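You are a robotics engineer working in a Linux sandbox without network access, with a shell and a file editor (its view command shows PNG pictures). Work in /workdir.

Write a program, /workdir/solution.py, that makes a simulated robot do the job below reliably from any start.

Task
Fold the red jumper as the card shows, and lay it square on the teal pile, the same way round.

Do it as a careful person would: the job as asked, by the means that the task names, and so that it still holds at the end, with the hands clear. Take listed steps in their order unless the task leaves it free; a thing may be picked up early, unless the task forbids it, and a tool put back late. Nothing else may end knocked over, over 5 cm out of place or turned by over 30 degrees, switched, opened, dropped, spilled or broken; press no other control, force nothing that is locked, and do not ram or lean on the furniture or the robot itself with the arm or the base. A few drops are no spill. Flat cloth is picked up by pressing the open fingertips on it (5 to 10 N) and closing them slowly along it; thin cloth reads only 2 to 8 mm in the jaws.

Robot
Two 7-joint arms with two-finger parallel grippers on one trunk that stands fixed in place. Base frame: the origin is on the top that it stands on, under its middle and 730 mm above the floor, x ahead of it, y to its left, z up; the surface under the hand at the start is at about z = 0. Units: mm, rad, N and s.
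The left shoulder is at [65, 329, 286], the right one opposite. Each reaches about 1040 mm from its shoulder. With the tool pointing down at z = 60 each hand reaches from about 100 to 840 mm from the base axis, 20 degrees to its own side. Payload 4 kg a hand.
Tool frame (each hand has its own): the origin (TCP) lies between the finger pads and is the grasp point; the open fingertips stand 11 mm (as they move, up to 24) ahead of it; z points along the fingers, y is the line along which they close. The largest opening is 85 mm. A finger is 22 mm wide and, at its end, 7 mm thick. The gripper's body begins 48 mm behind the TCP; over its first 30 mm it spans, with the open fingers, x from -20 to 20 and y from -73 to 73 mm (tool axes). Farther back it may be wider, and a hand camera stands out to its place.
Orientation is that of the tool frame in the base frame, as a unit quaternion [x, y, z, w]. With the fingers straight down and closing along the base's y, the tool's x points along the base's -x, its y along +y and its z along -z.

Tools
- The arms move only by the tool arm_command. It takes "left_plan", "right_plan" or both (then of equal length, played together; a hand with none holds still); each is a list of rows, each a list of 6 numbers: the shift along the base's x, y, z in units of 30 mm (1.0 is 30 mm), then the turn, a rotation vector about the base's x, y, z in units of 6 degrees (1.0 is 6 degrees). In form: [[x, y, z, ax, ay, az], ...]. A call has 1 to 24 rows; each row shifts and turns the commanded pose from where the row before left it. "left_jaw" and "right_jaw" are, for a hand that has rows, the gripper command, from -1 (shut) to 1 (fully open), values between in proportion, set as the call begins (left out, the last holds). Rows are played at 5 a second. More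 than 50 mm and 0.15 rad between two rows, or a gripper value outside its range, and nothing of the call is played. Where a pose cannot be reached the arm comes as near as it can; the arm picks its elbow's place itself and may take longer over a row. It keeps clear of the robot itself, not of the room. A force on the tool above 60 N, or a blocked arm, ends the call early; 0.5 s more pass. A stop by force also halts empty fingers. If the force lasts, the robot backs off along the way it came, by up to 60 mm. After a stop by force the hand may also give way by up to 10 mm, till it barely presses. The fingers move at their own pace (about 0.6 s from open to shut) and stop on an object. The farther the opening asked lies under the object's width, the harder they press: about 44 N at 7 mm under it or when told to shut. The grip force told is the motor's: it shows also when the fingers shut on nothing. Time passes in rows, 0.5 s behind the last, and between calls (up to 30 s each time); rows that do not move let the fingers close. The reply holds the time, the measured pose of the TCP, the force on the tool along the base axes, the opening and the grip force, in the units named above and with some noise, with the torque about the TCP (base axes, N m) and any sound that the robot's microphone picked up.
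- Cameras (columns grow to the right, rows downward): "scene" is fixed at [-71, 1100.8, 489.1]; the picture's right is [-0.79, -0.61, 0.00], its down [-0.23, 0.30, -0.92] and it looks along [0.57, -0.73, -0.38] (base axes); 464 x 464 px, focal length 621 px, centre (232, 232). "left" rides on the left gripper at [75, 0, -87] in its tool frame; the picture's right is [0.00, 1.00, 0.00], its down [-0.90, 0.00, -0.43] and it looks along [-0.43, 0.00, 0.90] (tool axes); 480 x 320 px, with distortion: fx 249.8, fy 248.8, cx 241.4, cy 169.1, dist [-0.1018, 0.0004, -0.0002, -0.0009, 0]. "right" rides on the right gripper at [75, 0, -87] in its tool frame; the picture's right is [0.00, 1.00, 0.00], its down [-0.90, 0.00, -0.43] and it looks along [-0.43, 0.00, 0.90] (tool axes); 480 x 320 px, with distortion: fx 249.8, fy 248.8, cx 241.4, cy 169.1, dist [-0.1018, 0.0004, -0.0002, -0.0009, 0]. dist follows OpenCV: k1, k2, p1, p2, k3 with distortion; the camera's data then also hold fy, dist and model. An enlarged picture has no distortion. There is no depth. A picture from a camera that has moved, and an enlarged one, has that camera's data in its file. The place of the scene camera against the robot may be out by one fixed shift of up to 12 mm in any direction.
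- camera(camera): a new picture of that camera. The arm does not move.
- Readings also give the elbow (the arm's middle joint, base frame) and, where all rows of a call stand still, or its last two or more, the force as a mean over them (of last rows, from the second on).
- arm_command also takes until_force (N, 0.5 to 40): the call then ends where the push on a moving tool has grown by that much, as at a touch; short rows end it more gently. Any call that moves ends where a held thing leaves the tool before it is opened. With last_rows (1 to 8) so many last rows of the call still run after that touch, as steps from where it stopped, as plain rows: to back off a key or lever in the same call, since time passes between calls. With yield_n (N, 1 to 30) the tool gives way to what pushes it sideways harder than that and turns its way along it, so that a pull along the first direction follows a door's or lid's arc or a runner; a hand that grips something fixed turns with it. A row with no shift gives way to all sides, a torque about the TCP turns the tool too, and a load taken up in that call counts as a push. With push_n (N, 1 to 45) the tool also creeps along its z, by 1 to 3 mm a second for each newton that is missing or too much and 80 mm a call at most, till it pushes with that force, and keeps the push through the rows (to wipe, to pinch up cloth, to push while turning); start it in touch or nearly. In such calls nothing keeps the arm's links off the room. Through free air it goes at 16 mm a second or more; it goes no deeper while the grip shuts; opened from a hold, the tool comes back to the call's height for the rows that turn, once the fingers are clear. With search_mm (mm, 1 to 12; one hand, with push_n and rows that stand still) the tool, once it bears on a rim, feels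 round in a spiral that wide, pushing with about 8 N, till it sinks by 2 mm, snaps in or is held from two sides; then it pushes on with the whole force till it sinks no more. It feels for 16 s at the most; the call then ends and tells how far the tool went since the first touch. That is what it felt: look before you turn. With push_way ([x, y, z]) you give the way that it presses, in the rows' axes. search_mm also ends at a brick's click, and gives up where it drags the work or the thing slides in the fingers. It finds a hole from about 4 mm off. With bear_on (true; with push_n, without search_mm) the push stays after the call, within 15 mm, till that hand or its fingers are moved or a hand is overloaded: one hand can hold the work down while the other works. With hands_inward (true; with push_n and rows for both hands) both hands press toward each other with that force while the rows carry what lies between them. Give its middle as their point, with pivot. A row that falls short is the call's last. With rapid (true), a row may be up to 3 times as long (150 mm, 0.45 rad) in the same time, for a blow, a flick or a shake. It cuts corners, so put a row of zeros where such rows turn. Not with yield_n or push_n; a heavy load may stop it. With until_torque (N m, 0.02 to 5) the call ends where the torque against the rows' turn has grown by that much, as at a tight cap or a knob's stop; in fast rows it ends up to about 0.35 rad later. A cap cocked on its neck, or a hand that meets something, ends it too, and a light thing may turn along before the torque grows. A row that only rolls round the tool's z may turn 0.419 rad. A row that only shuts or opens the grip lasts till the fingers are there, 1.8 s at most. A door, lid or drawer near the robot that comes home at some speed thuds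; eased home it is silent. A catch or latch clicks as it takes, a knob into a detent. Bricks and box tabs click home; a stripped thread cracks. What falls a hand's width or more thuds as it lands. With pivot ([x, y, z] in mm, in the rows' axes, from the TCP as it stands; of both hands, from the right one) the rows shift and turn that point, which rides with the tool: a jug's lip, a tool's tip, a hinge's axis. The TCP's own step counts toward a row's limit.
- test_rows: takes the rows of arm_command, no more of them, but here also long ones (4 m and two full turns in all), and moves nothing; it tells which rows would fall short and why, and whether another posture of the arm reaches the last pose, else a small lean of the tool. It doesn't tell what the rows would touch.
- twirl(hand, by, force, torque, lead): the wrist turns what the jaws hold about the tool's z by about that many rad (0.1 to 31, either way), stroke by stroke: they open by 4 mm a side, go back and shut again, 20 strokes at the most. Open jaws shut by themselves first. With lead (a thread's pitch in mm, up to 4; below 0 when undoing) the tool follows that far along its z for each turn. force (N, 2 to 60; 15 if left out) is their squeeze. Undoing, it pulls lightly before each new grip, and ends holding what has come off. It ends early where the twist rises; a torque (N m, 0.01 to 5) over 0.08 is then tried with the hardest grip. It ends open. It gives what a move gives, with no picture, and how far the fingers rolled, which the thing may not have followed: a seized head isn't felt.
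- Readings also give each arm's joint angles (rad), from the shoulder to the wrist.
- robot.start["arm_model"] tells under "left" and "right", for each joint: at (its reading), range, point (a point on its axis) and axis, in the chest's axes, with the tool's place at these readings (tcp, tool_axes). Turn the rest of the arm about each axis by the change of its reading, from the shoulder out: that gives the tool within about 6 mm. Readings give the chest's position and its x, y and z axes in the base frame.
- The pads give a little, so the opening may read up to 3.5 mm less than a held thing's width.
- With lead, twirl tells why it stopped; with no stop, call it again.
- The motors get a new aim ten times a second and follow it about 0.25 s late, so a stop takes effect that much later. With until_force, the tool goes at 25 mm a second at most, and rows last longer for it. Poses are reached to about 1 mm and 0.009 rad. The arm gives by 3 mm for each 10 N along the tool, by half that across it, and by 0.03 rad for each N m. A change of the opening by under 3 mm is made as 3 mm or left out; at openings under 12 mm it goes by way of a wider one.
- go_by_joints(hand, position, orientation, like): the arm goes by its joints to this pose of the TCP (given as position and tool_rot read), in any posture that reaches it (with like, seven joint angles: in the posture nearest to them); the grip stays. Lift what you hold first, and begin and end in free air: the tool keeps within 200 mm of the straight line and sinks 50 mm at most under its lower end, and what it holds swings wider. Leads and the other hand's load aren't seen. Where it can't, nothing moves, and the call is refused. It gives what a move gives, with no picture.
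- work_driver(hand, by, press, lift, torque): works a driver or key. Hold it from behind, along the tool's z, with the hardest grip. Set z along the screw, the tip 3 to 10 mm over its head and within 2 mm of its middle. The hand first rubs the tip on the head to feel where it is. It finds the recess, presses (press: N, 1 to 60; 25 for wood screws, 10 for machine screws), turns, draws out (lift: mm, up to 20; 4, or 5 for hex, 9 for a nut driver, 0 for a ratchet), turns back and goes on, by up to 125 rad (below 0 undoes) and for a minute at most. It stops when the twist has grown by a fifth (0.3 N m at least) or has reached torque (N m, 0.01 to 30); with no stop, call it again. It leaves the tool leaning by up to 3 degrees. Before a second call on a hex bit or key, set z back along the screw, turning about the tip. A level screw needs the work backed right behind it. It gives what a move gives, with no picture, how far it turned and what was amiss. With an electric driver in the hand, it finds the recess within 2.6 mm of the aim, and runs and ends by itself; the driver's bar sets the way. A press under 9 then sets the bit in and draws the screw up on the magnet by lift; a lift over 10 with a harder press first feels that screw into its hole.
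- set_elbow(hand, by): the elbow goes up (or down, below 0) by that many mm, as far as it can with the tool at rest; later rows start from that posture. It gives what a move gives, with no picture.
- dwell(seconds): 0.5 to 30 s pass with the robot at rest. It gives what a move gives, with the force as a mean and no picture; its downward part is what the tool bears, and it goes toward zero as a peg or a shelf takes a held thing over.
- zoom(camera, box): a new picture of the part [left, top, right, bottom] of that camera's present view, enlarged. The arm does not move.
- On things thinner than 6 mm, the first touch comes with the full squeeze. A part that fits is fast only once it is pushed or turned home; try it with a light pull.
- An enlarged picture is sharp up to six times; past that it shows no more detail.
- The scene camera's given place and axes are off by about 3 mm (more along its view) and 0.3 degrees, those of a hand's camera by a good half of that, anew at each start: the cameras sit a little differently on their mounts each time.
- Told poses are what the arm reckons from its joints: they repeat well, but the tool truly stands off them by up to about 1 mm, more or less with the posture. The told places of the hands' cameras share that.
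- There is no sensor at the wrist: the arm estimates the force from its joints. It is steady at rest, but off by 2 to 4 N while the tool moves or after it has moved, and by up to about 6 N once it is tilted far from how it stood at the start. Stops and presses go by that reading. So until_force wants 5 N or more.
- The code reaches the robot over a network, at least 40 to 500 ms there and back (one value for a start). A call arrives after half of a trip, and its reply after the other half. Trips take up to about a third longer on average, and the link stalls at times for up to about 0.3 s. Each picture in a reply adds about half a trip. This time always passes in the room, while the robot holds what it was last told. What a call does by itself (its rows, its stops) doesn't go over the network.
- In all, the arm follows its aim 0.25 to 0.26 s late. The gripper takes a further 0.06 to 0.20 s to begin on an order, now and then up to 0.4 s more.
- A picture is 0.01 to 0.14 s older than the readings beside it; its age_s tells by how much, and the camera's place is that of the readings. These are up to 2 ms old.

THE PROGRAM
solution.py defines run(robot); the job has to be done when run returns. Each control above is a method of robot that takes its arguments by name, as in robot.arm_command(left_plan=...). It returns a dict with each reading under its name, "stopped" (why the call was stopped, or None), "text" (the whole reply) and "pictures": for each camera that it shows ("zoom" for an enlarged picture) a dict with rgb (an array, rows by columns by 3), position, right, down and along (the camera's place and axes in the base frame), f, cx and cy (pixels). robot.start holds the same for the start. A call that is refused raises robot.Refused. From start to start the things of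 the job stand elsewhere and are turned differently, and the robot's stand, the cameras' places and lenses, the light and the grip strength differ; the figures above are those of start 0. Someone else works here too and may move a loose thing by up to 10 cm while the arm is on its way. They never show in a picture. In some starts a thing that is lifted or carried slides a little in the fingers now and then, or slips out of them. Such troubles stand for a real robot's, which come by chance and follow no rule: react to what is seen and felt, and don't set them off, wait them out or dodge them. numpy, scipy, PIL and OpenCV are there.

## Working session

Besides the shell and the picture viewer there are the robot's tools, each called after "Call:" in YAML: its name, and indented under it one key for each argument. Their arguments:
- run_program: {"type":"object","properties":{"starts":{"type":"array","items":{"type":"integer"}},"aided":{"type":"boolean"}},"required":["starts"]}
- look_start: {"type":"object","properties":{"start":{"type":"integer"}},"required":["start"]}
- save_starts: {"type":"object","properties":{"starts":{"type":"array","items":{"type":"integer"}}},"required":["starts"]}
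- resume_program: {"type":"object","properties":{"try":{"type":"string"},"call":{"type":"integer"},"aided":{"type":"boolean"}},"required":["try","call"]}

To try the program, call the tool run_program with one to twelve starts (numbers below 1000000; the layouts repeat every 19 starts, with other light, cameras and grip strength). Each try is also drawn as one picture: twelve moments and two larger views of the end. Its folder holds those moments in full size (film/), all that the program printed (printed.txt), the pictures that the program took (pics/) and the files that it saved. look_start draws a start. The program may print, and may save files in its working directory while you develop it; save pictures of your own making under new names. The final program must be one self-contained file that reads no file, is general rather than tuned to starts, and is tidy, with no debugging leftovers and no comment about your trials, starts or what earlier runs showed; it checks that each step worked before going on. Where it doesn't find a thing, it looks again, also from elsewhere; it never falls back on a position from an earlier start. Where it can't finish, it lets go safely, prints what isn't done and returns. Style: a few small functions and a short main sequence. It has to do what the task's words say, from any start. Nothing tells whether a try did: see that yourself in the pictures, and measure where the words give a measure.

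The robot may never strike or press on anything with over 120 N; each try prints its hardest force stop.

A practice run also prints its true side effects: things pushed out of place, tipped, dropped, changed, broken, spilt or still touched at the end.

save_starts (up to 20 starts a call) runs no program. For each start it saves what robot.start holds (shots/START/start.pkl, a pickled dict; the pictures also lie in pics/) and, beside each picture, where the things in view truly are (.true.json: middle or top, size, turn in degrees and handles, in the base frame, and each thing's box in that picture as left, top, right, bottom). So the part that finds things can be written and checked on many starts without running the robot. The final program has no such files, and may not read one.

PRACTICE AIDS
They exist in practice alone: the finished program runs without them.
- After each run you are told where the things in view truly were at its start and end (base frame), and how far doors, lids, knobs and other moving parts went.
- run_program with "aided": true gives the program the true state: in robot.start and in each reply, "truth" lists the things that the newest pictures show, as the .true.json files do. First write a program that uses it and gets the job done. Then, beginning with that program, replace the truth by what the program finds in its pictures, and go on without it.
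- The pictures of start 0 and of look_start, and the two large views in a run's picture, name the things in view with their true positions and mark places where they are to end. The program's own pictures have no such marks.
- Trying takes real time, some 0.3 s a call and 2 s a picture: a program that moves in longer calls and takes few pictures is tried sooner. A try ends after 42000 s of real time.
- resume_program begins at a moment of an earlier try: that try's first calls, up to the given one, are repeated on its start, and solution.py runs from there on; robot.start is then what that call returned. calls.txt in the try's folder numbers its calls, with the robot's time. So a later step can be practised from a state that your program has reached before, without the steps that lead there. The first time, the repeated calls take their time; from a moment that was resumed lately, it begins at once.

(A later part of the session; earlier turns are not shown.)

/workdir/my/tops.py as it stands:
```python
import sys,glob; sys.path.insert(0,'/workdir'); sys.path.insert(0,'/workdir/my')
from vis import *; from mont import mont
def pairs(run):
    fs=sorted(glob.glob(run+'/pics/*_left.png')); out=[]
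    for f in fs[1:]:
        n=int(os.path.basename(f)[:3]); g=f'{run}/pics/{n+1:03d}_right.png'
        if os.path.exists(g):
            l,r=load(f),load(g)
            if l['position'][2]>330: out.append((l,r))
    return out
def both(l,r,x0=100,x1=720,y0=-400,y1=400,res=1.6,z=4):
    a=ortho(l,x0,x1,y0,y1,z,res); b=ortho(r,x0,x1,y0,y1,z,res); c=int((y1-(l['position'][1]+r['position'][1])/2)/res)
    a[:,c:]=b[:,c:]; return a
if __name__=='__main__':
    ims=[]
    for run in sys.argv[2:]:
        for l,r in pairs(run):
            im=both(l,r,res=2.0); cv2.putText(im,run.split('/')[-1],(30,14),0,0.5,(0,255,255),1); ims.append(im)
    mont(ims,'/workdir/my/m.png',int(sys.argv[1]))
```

```bash
cd /workdir && cat src/d_steps.py | head -420
```

```text
# ---------------------------------------------------------------- finding the things

def locate_card(arms):
    """Finds the card, and with it the wall, and lowers the hands clear of the shelf."""
    for camera in ('scene', 'left', 'right', 'scene'):
        card = find_card(arms.picture(camera))
        if card is not None:
            break
    else:
        raise Trouble('the card was not found')
    arms.card = card - [30, 0]
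    arms.move({h: pose((min(p[0], arms.wall - 310), p[1]), 180, p[3]) for h, p in zip(HANDS, map(arms.pose, HANDS))}, jaw=40)
    for h, k in SIDE.items():
        arms.unwind(h, 60 * k)


def locate_pile(arms):
    """Looks for the pile from above, in front of the card, and measures the card from there too."""
    scene = arms.picture('scene')
    teal = largest_patch(sample(scene, redness(scene), GRID, 40) < TEAL, 9)
    before_card = arms.card - [170, 0]
    for xy in [teal.mean(0)] * (len(teal) > 100) + [before_card + [0, y] for y in (0, -130, 130)]:
        picture = look_down(arms, xy)
        card, pile = find_card(picture, arms.card), find_pile(picture)
        arms.card = arms.card if card is None else card
        if pile is not None:
            return pile
    raise Trouble('the teal pile was not found')


def locate_cuffs(arms):
    """Gives the grips on the two outermost tips; on a heap they are turned so that the sleeves untwist when lifted."""
    scene = arms.picture('scene')
    free = (GRID[..., 0] < arms.wall - 50) & (GRID[..., 1] < arms.card[1] - 200)
    heap = largest_patch((sample(scene, redness(scene), GRID, 45) > RED) & free)
    heap = heap if len(heap) > 300 else look(arms, 0)
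    spots = heap.mean(0) + [[30, 110], [30, -110]]
    for _ in range(5):
        arms.move({h: pose(xy, 180, outward(h, xy)) for h, xy in zip(HANDS, spots)})
        log(arms, 'heap')  # dev
        left, right = tips = np.array([find_tip(largest_patch(sample(p, redness(p), GRID, 8) > RED, link=25), way)
                                       for p, way in zip(map(arms.picture, HANDS), (85, -62))])
        say('    tips', left, right)  # dev
        beyond = (tips - spots)[:, 1] * [1, -1]
        if beyond.max() < 15 and beyond.min() > -90 and abs(tips - spots)[:, 0].max() < 130:
            ahead = bearing(left - right) - 90
            if length(left - right) > 300:
                return {'left': pose(left, 0, 90), 'right': pose(right, 0, 90)}
            return {'left': pose(left + 10 * unit(ahead), 0, ahead - 120), 'right': pose(right + 10 * unit(ahead), 0, ahead - 67)}
        out = max((left - right)[1] / 2 + 30, 110)
        spots = np.c_[np.minimum(tips[:, 0], arms.wall - 150), tips[:, 1].mean() + np.array([out, -out])]
    raise Trouble('the cuffs were not found')


def clear_line(arms, pile):
    """A line along x with room for the spread sleeves on both sides."""
    if arms.wall - 58 - BODY_LENGTH < 150:
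        raise Trouble('there is no room to spread it between the robot and the wall')
    corner = min(pile.at(u, v)[1] for u in (-92, 92) for v in (-92, 92))
    return Frame((0, min(max(-10, arms.card[1] - 645), arms.card[1] - 445, corner - 355)), 0)


# ---------------------------------------------------------------- the steps, each with its fault in mm

def pull_between(arms):
    """The force with which the cloth draws the hands together."""
    forces = arms.robot.dwell(seconds=0.8)
    return (forces['right_wrist_force'][1] - forces['left_wrist_force'][1]) / 2


def check_cuffs(arms, y):
    """If a cuff has slipped, trails the jumper over the table by the other one, so that both show again."""
    holding = [h for h in HANDS if arms.width(h) > 0.7]
    if len(holding) == 1:
        hand, k, x = holding[0], SIDE[holding[0]], arms.wall - 370
        arms.move({OTHER[hand]: aside(arms, OTHER[hand], y - 60 * k)})
        arms.move({hand: [pose((x, y + v * k), z, 90) for v, z in ((100, 320), (-150, 300), (-150, 60), (330, 20))]})
    check_held(arms, HANDS)


def lay_out(arms, line):
    """Hangs the jumper taut by its cuffs and draws it onto the table, the hem folded back toward the robot."""
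    grips, y = locate_cuffs(arms), line.origin[1]
    for h in ('right', 'left'):
        arms.unwind(h, grips[h][3])
    pinch(arms, grips, 30, press=-0.5)
    show_truth(arms)  # dev
    cuff = {'left': y + 343, 'right': y - 273}
    start, end = np.interp(abs(y + 35), [60, 100], [146, 130]), np.clip(arms.wall - 285, 347, 430)

    def draw(*way):
        ways = {h: [pose((x, cuff[h] + out * k), z, 90 - turn * k, (lean, 0)) for x, out, z, turn, lean in way] for h, k in SIDE.items()}
        arms.move({h: [shifted(p, (-arms.overlap(p[:3], 33), 0)) for p in ways[h]] for h in HANDS})
        if V['drop'] and way[0][1] == 27: arms.hold([V['drop']], 40); arms.hold([V['drop']], 0); V['drop'] = 0  # dev
        check_cuffs(arms, y)
    arms.move({h: [shifted(g, (-25, 0), 100), pose((min(390, arms.wall - 320), (g[1] + cuff[h]) / 2), 200, (g[3] + 100) / 2)]
               for h, g in grips.items()})
    log(arms, 'lift', True)  # dev
    for h in (h for h in HANDS if arms.swing(h) < -25):
        arms.unwind(h)
    draw((start, 0, 325, 0, -48))
    log(arms, 'slack', True)  # dev
    slack = pull_between(arms)
    for _ in range(4):
        draw((start, 27, 325, 0, -48))
        pull = pull_between(arms) - slack
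        log(arms, f'up {slack:.1f} {pull:.1f}')  # dev
        if pull > V['taut'] or cuff['right'] < y - 310:
            break
        cuff['right'] -= 15
    cuff['right'] += np.clip(8 * (pull - 3.6), 0, 22)
    draw((start, 0, 315, 20, -46))
    arms.hold(HANDS, None)
    draw((start + 3, 0, 180, 20, -30), (end - 17, 4, 35, 20, 0), (end, 4, 12, 20, 0))
    log(arms, 'drawn', True)  # dev
    arms.hold(HANDS, 40)


def turn_hem_out(arms, line, points):
    """Takes the hem by its corners and lays it over, away from the robot."""
    if not 140 < edge(points, 0, 1, -60, 60) - edge(points, 0, -1, -60, 60) < 270 or np.ptp(points[:, 1]) < 500:
        raise Trouble('the corners of the hem were not found')
    middle = np.median(points[:, 1])
    points = points[abs(points[:, 1] - middle) < 180]
    crease, grips = edge(points, 0, 1, middle - 90, middle + 90), {}
    outer = 'left' if line.at(0, middle)[1] > 0 else 'right'
    for h, k in SIDE.items():
        v = points[np.argmax(points @ [-1, 0.8 * k]), 1] - 16 * k
        xy = line.at(edge(points, 0, -1, v - 10, v + 10) + 24, v)
        grips[h] = pose(xy, 0, outward(h, xy) if h == outer else 90 * SIDE[outer], (4, 0))
    say('    hem', *[g[:2] for g in grips.values()], crease)  # dev
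    pinch(arms, grips, 34, line.u)
    (x, y), across = (grips['left'] + grips['right'])[:2] / 2, (grips['left'] - grips['right'])[:2]
    half, radius = length(across)[0] / 2 + 3, np.clip(crease - x, 170, 190)
    end, straight = min(crease + radius + 20, arms.wall - 90), y - radius * across[0] / across[1]

    def draw(*way):
        arms.move({h: [pose((x, y + half * k), z, 90 * SIDE[outer], (lean, 0)) for x, y, z, lean in way] for h, k in SIDE.items()})
    draw((x + 0.3 * radius, y, 0.5 * radius, 0), (crease, straight, 0.95 * radius, 0),
         (crease + 0.7 * radius, straight, 0.65 * radius, 0), (end, straight, 8, -10))
    log(arms, 'flipped')  # dev
    arms.hold(HANDS, 22)
    draw(*[(end + x, straight, 6, 0) for x in (12, 24, 36)])


def spread(arms, line, _):
    """Spreads the jumper face down, its neck toward the robot."""
    lay_out(arms, line)
    turn_hem_out(arms, line, line.local(look(arms, line.origin[1])))


def wall_fault(points, wall):
    """How much too near to the wall the hem is, or would be if the body lay flat."""
    return max(points[:, 0].max(), points[:, 0].min() + BODY_LENGTH + 5) - (wall - 58)


def spread_fault(points, wall):
    """How much is missing of the length or the width; where the wall is in the way, the body may lie in a wave."""
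    wave, points = np.clip(wall_fault(points, wall), 0, 65), find_body(points).local(points)
    neck = points[:, 0].min()
    narrow = [least - min(sides(points, u) * [1, -1]) for u, least in ((neck + 39, 70), (260, 115), (340, 92))]
    return max(neck - 14, *narrow) - wave


def draw_back(arms, line, points):
    """Draws the spread jumper away from the wall by its shoulders."""
    body, by = find_body(points + line.origin), wall_fault(points, arms.wall) + 16
    neck = body.local(points + line.origin)[:, 0].min()
    grips = {h: pose(body.at(neck + 48, 88 * k), 0, body.angle + 90 * k, 6 * body.u - 6 * k * body.v) for h, k in SIDE.items()}
    arms.move({h: shifted(g, z=130) for h, g in grips.items()})
    pinch(arms, grips, 34, body.u)
    arms.move({h: [shifted(g, -by / 2 * body.u, 16), shifted(g, -by * body.u, 8) + pose((0, 0), 0, 0, 10 * body.u)]
               for h, g in grips.items()}, step=25)
    let_go(arms, HANDS, -30 * body.u)


def unroll_hem(arms, line, points):
    """Strokes the hem out to full length where it lies doubled back."""
    body = find_body(points + line.origin)
    points, ways = body.local(points + line.origin), {}
    missing = points[:, 0].min()
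    for h, k in SIDE.items():
        start, end = edge(points, 0, 1, 70 * k - 20, 70 * k + 20) - missing - 32, BODY_LENGTH + missing + 12
        way = [pose(body.at(u, 90 * k), z, body.angle + 90 * k, -6 * k * body.v)
               for u, z in ((start, 80), (start, V['un_z']), (end, V['un_z']), (end - 10, 60))]
        ways[h] = [shifted(p, (-arms.overlap(p[:3], 56), 0)) for p in way]
    arms.move({h: way[0] for h, way in ways.items()}, jaw=22)
    arms.move({h: way[1:] for h, way in ways.items()}, step=20)
    log(arms, 'unrolled')  # dev


def smooth(arms, line, points):
    step = draw_back if wall_fault(points, arms.wall) > 0 else unroll_hem
    step(arms, line, points)


def smooth_fault(points, wall):
    return max(wall_fault(points, wall), find_body(points).local(points)[:, 0].min() - 8)


def side_excess(points, k):
    """How far that side stands out beyond its fold line, at the shoulder, at the hem and between them."""
    return [max(k * sides(points, u)) - limit for u, limit in
            ((48, FOLD_AT_SHOULDER + 18), (BODY_LENGTH - 17, FOLD_AT_HEM + 18), (260, FOLD_AT_HEM + 16))]


def stroke_side(arms, body, hand):
    """Strokes the middle of a folded side inward where it stands up."""
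    k = SIDE[hand]
    arms.move({OTHER[hand]: aside(arms, OTHER[hand], body.origin[1])})
    arms.move({hand: [pose(body.at(255, k * v), z, body.angle + 90 * k) for v, z in ((135, 120), (135, 20), (80, 17), (35, 12), (35, 90))]},
              jaw=44, step=30)


def fold_side(arms, body, points, hand):
    """Folds that hand's side of the body in, by the shoulder and the corner of the hem."""
    k, y, other = SIDE[hand], body.origin[1], OTHER[hand]
    inward, folds = -k * body.v, []
    for excess, (u, out, line, z, lean) in zip(side_excess(points, k), (
            (62, SHOULDER_OUT, FOLD_AT_SHOULDER, 16, 6),
            (BODY_LENGTH - 17, min(max(k * sides(points, BODY_LENGTH - 17)), 140), FOLD_AT_HEM, 11, 0))):
        flap = out - 26 - line
        grip = pose(body.at(u, k * (line + flap)), 0, body.angle, 6 * inward)
        if excess > 0:
            folds.append((grip, pose(body.at(u, k * (line - max(flap, 12))), z, body.angle, -25 * inward + lean * body.u), max(flap, 8) + 10))
    if not folds:
        return stroke_side(arms, body, hand)
    jobs = dict(zip((hand, other), folds))
    if other in jobs:
        arms.move({hand: shifted(folds[0][0], (0, 30 * k), 130), other: pose((arms.wall - 210, y - 130 * k), 170, body.angle)})
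        arms.move({other: shifted(folds[1][0], z=100)})
    else:
        arms.move({hand: shifted(folds[0][0], z=150), other: aside(arms, other, y)})
    pinch(arms, {h: job[0] for h, job in jobs.items()}, 36, inward)
    ways = {h: list(arc(arms.pose(h), *job[1:])) for h, job in jobs.items()}
    if other in jobs:
        ways = {hand: [arms.pose(hand)] * V['lead'] + ways[hand], other: ways[other] + ways[other][-1:] * V['lead']}
    arms.move(ways, step=30)
    let_go(arms, jobs, 32 * inward)
    if other in jobs:
        arms.move({other: pose((arms.wall - 240, y - 160 * k), 170, 0), hand: pose((folds[0][0][0], y + 160 * k), 150, 0)})


def side_fault(points, hand):
    return max(side_excess(points, SIDE[hand]))


def lay_sleeve(arms, body, points, hand):
    """Swings the sleeve over by its cuff and lays it down along the body."""
    k = SIDE[hand]
    cuff, direction = find_cuff(points, k)
    root, start = np.array([42, k * (2 * FOLD_AT_SHOULDER - SHOULDER_OUT)]), cuff - 24 * unit(direction)
    (du, dv), radius = start - root, length(start - root)[0]
    final = -k * np.degrees(np.arcsin(min((abs(root[1]) + 38) / radius, 0.5)))
    heading, turn, along = body.angle + direction - 90 * k, 180 * k - direction + final, unit(body.angle + final)
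    inward = -unit(body.angle + direction)
    grip = pose(body.at(*start), 0, heading, 6 * inward)
    arms.move({hand: shifted(grip, z=130), OTHER[hand]: aside(arms, OTHER[hand], body.origin[1])})
    pinch(arms, {hand: grip}, 36, inward)
    way = [pose(body.at(*(root + [du - 4, out * dv])), up * abs(dv), heading + part * turn)
           for out, up, part in ((0.88, 0.3, 0.05), (0.58, 0.7, 0.25), (0, 0.9, 0.5))]
    for part in (0.35, 0.7):
        ray = (1 - part) * np.array([du, 0, abs(dv)]) + part * radius * np.array([*unit(final), 0])
        ray *= 0.93 * radius / length(ray)
        way.append(pose(body.at(*(root + ray[:2])), ray[2] + 8, heading + turn * (1 + part) / 2, -15 * part * along))
    way.append(pose(body.at(*(root + (radius - 3) * unit(final))), 15, heading + turn, -20 * along))
    arms.move({hand: way}, step=35)
    let_go(arms, [hand], 25 * along)


def sleeve_fault(points, hand):
    return np.sort(SIDE[hand] * points[:, 1])[-40] - 125


def fold_hem(arms, body, points):
    """Folds the hem up to the shoulders."""
    upper, lower = sides(points, 55).mean(), sides(points, BODY_LENGTH - 14).mean()
    u = points[abs(points[:, 1] - upper) < 60, 0].min() + V['land'] + 26
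    hem = {h: edge(points, 0, 1, lower + 62 * k - 10, lower + 62 * k + 10) - 26 for h, k in SIDE.items()}
    arms.move({h: pose((arms.wall - 320, body.origin[1] + 130 * k), 120, 90 * k) for h, k in SIDE.items()})
    pinch(arms, {h: pose(body.at(hem[h], lower + 62 * k), 0, body.angle + 90 * k, -6 * body.u - 10 * k * body.v)
                 for h, k in SIDE.items()}, 36, -body.u)
    arms.move({h: arc(arms.pose(h), pose(body.at(u, upper + 62 * k), 23, body.angle + 90 * k, 22 * body.u - 10 * k * body.v),
                      0.43 * (hem[h] - u), 8) for h, k in SIDE.items()}, step=35)
    let_go(arms, HANDS, -34 * body.u, 28)


def hem_fault(points):
    return np.ptp(points[:, 0]) - 225


def repeat(arms, frame, points, step, fault, *hand, tries=3):
    """Does a step until a new look shows that it worked, and gives the jumper's points in the frame."""
    for _ in range(tries):
        try:
            step(arms, frame, points, *hand)
        except Trouble:
            say(traceback.format_exc().splitlines()[-1])  # dev
            put_down(arms)
        points = frame.local(look(arms, frame.origin[1]))
        try:
            left_over = fault(points, *hand)
        except Trouble:
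            left_over = np.inf
        say('   ', step.__name__, *hand, 'fault', np.round(left_over), widths(points) if len(points) else '')  # dev
        if left_over <= 0:
            return points
    if left_over > 25:
        raise Trouble(f"the step '{step.__name__.replace('_', ' ')}' did not work")
    return points


def carry(arms, way, jaw=0):
    """Takes the hands side by side through (place, height, direction, lean along it, how far the cloth is laid over).

    A leaning hand holds the cloth by one corner of its fingertips, so that corner is put in place.
    """
    goals = {h: [] for h in HANDS}
    for xy, z, angle, lean, over in way:
        frame, (up, ahead) = Frame(xy, angle), unit(90 * over)
        poses = {h: pose(frame.at(0, V['apart'] * k), z, angle + 90, lean * frame.u - (1 + 11 * k) * frame.v) for h, k in SIDE.items()}
        turns, resting = arms.eased({h: np.array([p, p]) for h, p in poses.items()}), arms.touching(poses, jaw, -z)
        for h, p in poses.items():
            corner = V['corner'] * abs(turns[h][1].apply([1, 0, 0]) @ [*(ahead * frame.u), up])
            lag = corner * ahead + over * V['lag'] * abs(turns[h][1].apply([1, 0, 0])[2])
            goals[h].append(shifted(p, -lag * frame.u, over * (resting[h][2] - z) - corner * up))
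    arms.move(goals, jaw, step=35, turn=6)


def take_packet(arms, packet, width):
    """Pinches all layers at the collar end, one hand after the other so that each can stand upright."""
    grips = {h: pose(packet.at(0, 65 * k), 0, packet.angle + 90, 7 * packet.u) for h, k in SIDE.items()}
    arms.move({h: pose((arms.wall - 380, packet.origin[1] + 160 * k), 170, 90 if k > 0 else 0) for h, k in SIDE.items()})
    arms.unwind('right', 90)
    arms.unwind('left')
    pinch(arms, {'left': grips['left']}, width, packet.u, 1.5)
    lean = arms.leant('right', shifted(grips['right'], -width / 2 * packet.u))[4:] - 20 * packet.v
    arms.move({'left': pose(grips['left'][:2], 17, packet.angle + 90, lean)})
    pinch(arms, {'right': grips['right']}, width, packet.u, 1.5)


def turn_onto_pile(arms, body, points, pile):
    """Lifts the folded jumper by its collar end and lays it over onto the pile, face up."""
    top, end, bite = points[:, 0].min(), edge(points, 0, 1, -40, 40), V['land'] + V['bite']
    middle = (sides(points, top + 90).mean() + sides(points, end - 30).mean()) / 2
    packet, hang = Frame(body.at(top + bite, middle), body.angle), end - top - bite + 5
    take_packet(arms, packet, bite + 4)
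    carry(arms, [(packet.at(u, 0), z, packet.angle, 0, 0) for u, z in ((15, 65), (55, 130), (80, 180), (80, 240))])
    log(arms, 'lifted'); snap(arms, 'left'); show_truth(arms)  # dev
    check_held(arms, HANDS)
    pile, down = Frame(pile.at(0, -3), pile.angle), V['down'] + 0.27 * max(10 - pile.angle, 0)
    carry(arms, [((max(arms.wall - 400, 250), (packet.origin[1] + pile.origin[1]) / 2), 255, pile.angle / 2, 0, 0),
                 (pile.at(-20, 0), 260, pile.angle, 0, 0), (pile.at(down, 0), hang + 90, pile.angle, 0, 0)])
    log(arms, 'over', True); snap(arms, 'scene')  # dev
    last = down + hang + V['more']
    carry(arms, [(pile.at(down + on * (last - down), 0), 63 + up * (hang - 4), pile.angle, V['roll'] * min(1.3 * on, 1), on)
                 for on, up in ((0.03, 1), (0.3, 0.83), (0.62, 0.55), (0.88, 0.24), (1, 0))])
    log(arms, 'placed'); snap(arms, 'scene'); show_truth(arms)  # dev
    carry(arms, [(pile.at(last, 0), 59, pile.angle, V['roll'], 1)], 28)
    carry(arms, [(pile.at(last + u, 0), z, pile.angle, lean, 1) for u, z, lean in
                 ((25, V['out_z'], V['out_roll']), (bite + 5, V['out_z'] - 2, V['out_roll']), (bite + 5, 150, -10))], 28)
    arms.move({'right': aside(arms, 'right', pile.origin[1] - 100) + pose((0, 0), 0, 90), 'left': pose(pile.at(0, 40), 240, 90)})


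def stroke(arms, pile, way, width, **manner):
    """Takes the left hand's open fingertips, side by side across the pile, through (u, v, z, turn)."""
    poses = [pose(pile.at(u, v), z + 1 - drawn_back(width), pile.angle + turn, -6 * pile.u) for u, v, z, turn in way]
    arms.move({'left': [arms.leant('left', p, NEAREST + 16) for p in poses]}, jaw=width, **manner)


def comb(arms, pile):
    """Strokes over the collar, so that it unfolds and spreads."""
    stroke(arms, pile, [(u, 0, z, 0) for u, z in ((V['comb'], 140), (V['comb'], 67), (40, 66))], 44, step=30)
    stroke(arms, pile, [(u, 0, z, 0) for u, z in ((50, 63), (60, 62), (90, 62), (90, 140))], 85, step=30)


def draw_out(arms, pile):
    """Draws the top layer out to length and its collar to the middle; once the pile comes along, it is taut."""
    before = np.inf
    if V['shear']:  # dev
        picture = look_down(arms, pile.origin); report(arms, pile, picture); line = find_band(picture, pile)[0]; say('    shear from', find_collar(picture, pile, line), 'by', V['shear'])  # dev
        stroke(arms, pile, [(line + 25, 0, z, 0) for z in (150, V['draw_z'], V['draw_z'])], 85, pressing=True)  # dev
        stroke(arms, pile, [(line + 25, V['shear'], V['draw_z'], 0)], 85, step=12, pressing=True)  # dev
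        stroke(arms, pile, [(line + 25, V['shear'], 140, 0)], 85)  # dev
    for _ in range(3):
        picture = look_down(arms, pile.origin)
        report(arms, pile, picture)  # dev
        (line, skew), moved = find_band(picture, pile), pile_shift(picture, pile)
        short, off = V['line'] + moved - line, find_collar(picture, pile, line)
        say('    band', round(line), round(skew), 'moved', round(moved), 'collar', off)  # dev
        if (short < 6 and abs(off) < 9) or moved > before + 6:
            return
        start, pull, before = line + V['draw_u'], np.clip(1.15 * short + 4, 0, 42), moved
        stroke(arms, pile, [(start, off, z, np.clip(skew, -pull, pull)) for z in (150, V['draw_z'], V['draw_z'])], 85, pressing=True)
        log(arms, 'press')  # dev
        stroke(arms, pile, [(start + pull, -0.3 * off, V['draw_z'], 0)], 85, step=12, pressing=True)
        log(arms, 'drew')  # dev
        stroke(arms, pile, [(start + pull, -0.3 * off, 140, 0)], 85)


def pat(arms, pile):
    """Presses the fold flat."""
    for v in (48, -48):
        above, on = (V['pat_u'], v, 130, 0), (V['pat_u'], v, V['pat_z'] + 2, 0)
        stroke(arms, pile, [above], 48)
        stroke(arms, pile, [on, on], 48, step=25)
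        log(arms, 'pat')  # dev
        stroke(arms, pile, [above], 48)


def fold_jumper(arms):
    locate_card(arms)
    pile = locate_pile(arms)
    line = clear_line(arms, pile)
    say('variant', V, 'card', arms.card, 'pile', pile.origin, pile.angle, 'y', line.origin[1])  # dev
    points = repeat(arms, line, None, spread, partial(spread_fault, wall=arms.wall))
    if smooth_fault(points, arms.wall) > 0:
        points = repeat(arms, line, points, smooth, partial(smooth_fault, wall=arms.wall), tries=7)
```

```bash
cd /workdir && cat src/d_steps.py | tail -n +421; cat src/z_dev.py src/v.py build.sh
```

```text
    body = find_body(points + line.origin)
    points = body.local(points + line.origin)
    say('    frame', body.origin, body.angle, widths(points))  # dev
    for step, fault in ((fold_side, side_fault), (lay_sleeve, sleeve_fault)):
        for hand in HANDS:
            points = repeat(arms, body, points, step, fault, hand)
    points = repeat(arms, body, points, fold_hem, hem_fault)
    pile = locate_pile(arms)
    turn_onto_pile(arms, body, points, pile)
    report(arms, pile, look_down(arms, pile.origin))  # dev
    comb(arms, pile)
    draw_out(arms, pile)
    pat(arms, pile)
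    picture = look_down(arms, pile.origin)
    report(arms, pile, picture, True)  # dev
    if misfit(picture, pile) > 25:
        raise Trouble('it does not lie square on the pile')


def run(robot):
    arms = Arms(robot)
    arms = Arms(Spy(robot))  # dev
    try:
        fold_jumper(arms)
    except (Trouble, Knock, robot.Refused) as trouble:
        say(traceback.format_exc())  # dev
        if arms.card is not None:
            put_down(arms)
        print(f'The jumper is not folded onto the pile: {trouble}')


# ================================================================ dev
import os, time, builtins, traceback
START=int(os.getcwd().split('start')[-1].split('_')[0]) if 'start' in os.getcwd() else int(os.environ.get('START',17))
_log=open('log.txt','a') if 'start' in os.getcwd() else None
_t0=time.time()
np.set_printoptions(suppress=True,precision=1,linewidth=200,legacy='1.25')
def say(*a): builtins.print(*a,file=_log,flush=True)
def log(arms,tag,q=False):
    r=arms.state; arms.tag=tag; ps={h:arms.pose(h) for h in HANDS}
    for h in HANDS: ps[h][:3]-=arms.sunk[h]
    say(f"[{tag}] t={r['time_s']} real={time.time()-_t0:.0f}",*[f"{h[0]}:{ps[h].round().astype(int).tolist()} F{np.round(r[h+'_wrist_force']).astype(int).tolist()} w{r[h+'_width']} sw{arms.swing(h)}" for h in HANDS])
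    if q:
        for h in HANDS: say('     ',h,r[h+'_joint angles'],r[h+'_elbow'])
class Spy:
    def __init__(s,robot): s.r=robot; s.start=robot.start; s.Refused=robot.Refused; s.known={}; s.n=0
    def __getattr__(s,name):
        def call(**kw):
            try: r=getattr(s.r,name)(**kw)
            except s.Refused as e: say('   REFUSED',name,e); raise
            for t in r.get('truth',[]): s.known[t['name']+(' top' if t['centre'][2]>30 and 'teal' in t['name'] else '')]=t
            bad=[f'{k}: {v}' for k,v in r.items() if 'out of reach' in k]
            if r.get('stopped') or (bad and name!='set_elbow'): say('   TROUBLE',name,r.get('stopped'),bad,[(r[h+'_position'],r[h+'_joint angles'],r[h+'_elbow']) for h in HANDS])
            return r
        return call
def show_truth(arms):
    t=arms.robot.known.get('red jumper')
    if t: say('    truth',*[f"{k}={np.array(t[k]).astype(int).tolist()}" for k in ('centre','own_corners','neck','top_z') if k in t],t.get('lies_open'))
def snap(arms,*cams):
    for c in cams: arms.picture(c)
def widths(q):
    out=[]
    for u in (30,55,100,160,220,280,340):
        try: out.append(f'{u}:{edge(q,1,1,u-8,u+8):.0f}/{edge(q,1,-1,u-8,u+8):.0f}')
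        except Trouble: pass
    return ' '.join(out)+f' ends {q[:,0].min():.0f} {q[:,0].max():.0f}'
def report(arms,pile,picture,last=False):
    q=pile.local(largest_patch(sample(picture,redness(picture),GRID,76)>RED,15)); log(arms,'end')
    t=arms.robot.known.get('red jumper'); more=''
    if t: more=f"neck {pile.local(np.array(t['neck'][:2]))} z{t['neck'][2]} top {t['top_z']} cz {t['centre'][2]}"
    say('RESULT u',*[f'{edge(q,0,k,-70,70):.0f}' for k in (-1,1)],'v',*[f'{edge(q,1,k,-70,70):.0f}' for k in (-1,1)],'box',q.min(0),q.max(0),more,'pile',*pile.origin.round(),round(pile.angle))
    if t: say('    corners',pile.local(np.array(t['corners'])[:,:2]).round().tolist())
    if last:
        for n,t in arms.robot.known.items():
            if 'jumper' in n: say('    FINAL',n,{k:v for k,v in t.items() if k not in ('box',)})
        say('misfit',misfit(picture,pile))
        arms.move({'left':pose(pile.at(-10,170),100,pile.angle+90,-50*pile.v)},jaw=85); arms.picture('left'); arms.picture('scene')
_run=run
def run(robot):
    try: _run(robot)
    except Exception: say(traceback.format_exc())
V=dict(lead=3,shear=0,taut=2.6,drop=0,comb=20,land=24,bite=36,apart=66,corner=16,lag=11,down=-106,more=0,roll=-45,out_z=61,out_roll=-12,line=12,draw_u=25,draw_z=56.5,pat_u=-55,pat_z=59,un_from=55,un_jaw=22)
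V['un_z']=(7,9)[START//19%2]
#!/bin/sh
cd /workdir; cat src/a_motion.py src/b_vision.py > core.py; cat src/a_motion.py src/b_vision.py src/c_hands.py src/d_steps.py src/z_dev.py src/v.py > solution.py
```

```bash
cd /workdir && ls; ls runs 2>/dev/null | tail -20; cat my/tab.py; cat my/looks.py; cat my/pilestages.py; df -h . | tail -1
```

```text
__pycache__
build.sh
core.py
kin.py
lib.py
lib2.py
my
old
pics
runs
shots
solution.py
src
start0
vis.py
038_start1204
038_start1223
038_start1242
038_start1261
038_start1280
038_start1299
038_start1318
038_start995
039_start1299
039_start1337
039_start1340
039_start1344
039_start1356
039_start1359
039_start1375
039_start1394
039_start1413
039_start1432
039_start1451
039_start1470
import glob,re,sys
for run in sorted(glob.glob('/workdir/runs/0[34]*_start*')):
    if run.split('/')[-1][:3] not in sys.argv[1:]: continue
    try: t=open(run+'/log.txt').read()
    except: continue
    R=re.findall(r'RESULT u (\S+) (\S+) v (\S+) (\S+) .*neck \[ *(\S+) +(\S+) *\] z(\S+) top (\S+)',t)
    if len(R)<3: continue
    s=int(run.split('start')[-1]); a=t[t.index('fold_hem fault'):]
    sh=re.findall(r'\[shut\].*? w(\S+) .* w(\S+) ',a); li=re.search(r'\[lifted\].*? w(\S+) .* w(\S+) ',a).groups(); b=re.findall(r'band (\S+) (\S+)',a)
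    fh=re.findall(r'fold_hem fault.* 100:(\S+) 160:\S+.* ends (\S+) (\S+)',t)[-1]
    f=lambda r:'%4s %3s %4s %3s n%4.0f %3.0f z%3.0f t%3.0f'%(*r[:4],*map(float,r[4:]))
    print(f'{s:4d} L{s%19:<2d} {fh[0]:>8} w{sh[0][0]:>4}/{sh[-1][1]:>4} {li[0]:>4}/{li[1]:>4} |',f(R[0]),'|',f(R[1]),'b%3s %3s'%b[0],'|',f(R[-1]))
"""looks.py cols prefix "starts" idx... : top views of look pairs, centred on the look line. env BOX=(x0,x1,dy0,dy1) RES"""
import sys,glob,re; sys.path.insert(0,'/workdir'); sys.path.insert(0,'/workdir/my')
from tops import *
from stage import runs,pairs
if __name__=='__main__':
    ims=[]; box=eval(os.environ.get('BOX','(150,720,-400,400)')); res=float(os.environ.get('RES',1.7)); only=sys.argv[3].split()
    for run in runs(sys.argv[2]):
        s=run.split('start')[-1]
        if only and s not in only: continue
        ps=pairs(run)
        for i in sys.argv[4:]:
            i=int(i)
            if i>=len(ps) or -i>len(ps): continue
            l,r=ps[i]; y=(l['position'][1]+r['position'][1])/2
            im=both(l,r,box[0],box[1],round(y)+box[2],round(y)+box[3],res=res,z=float(os.environ.get('Z',6))); im=(255*(im/255.)**0.7).astype(np.uint8)
            cv2.putText(im,f'{s} #{i}',(30,14),0,0.5,(255,0,0),1); ims.append(im)
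    mont(ims,'/workdir/my/m.png',int(sys.argv[1]))
"""pilestages.py prefix "starts": all look-downs after placing, one row a start"""
import sys,glob,re,json; sys.path.insert(0,'/workdir'); sys.path.insert(0,'/workdir/my')
from tops import *
from stage import runs
from final import rect
rows=[]; only=sys.argv[2].split(); N=int(os.environ.get('N',4)); res=float(os.environ.get('RES',0.85))
for run in runs(sys.argv[1]):
    s=run.split('start')[-1]
    if only and s not in only: continue
    m=re.findall(r'RESULT.* pile (\S+) (\S+) (\S+)',open(run+'/log.txt').read())
    if not m: continue
    x,y,a=map(float,m[-1]); fs=sorted(glob.glob(run+'/pics/*_left.png'))[-1-len(m):-1]
    if len(fs)>N: fs=fs[:N-1]+fs[-1:]
    ims=[rect(load(f),(x,y),a,half=125,res=res) for f in fs]
    ims+=[ims[0]*0]*(N-len(ims))
    cv2.putText(ims[0],s,(4,14),0,0.5,(255,0,0),1); rows.append(np.hstack(ims))
cv2.imwrite('/workdir/my/m.png',np.vstack(rows))
/dev/vda        252G  2.2G   80G   3% /
```

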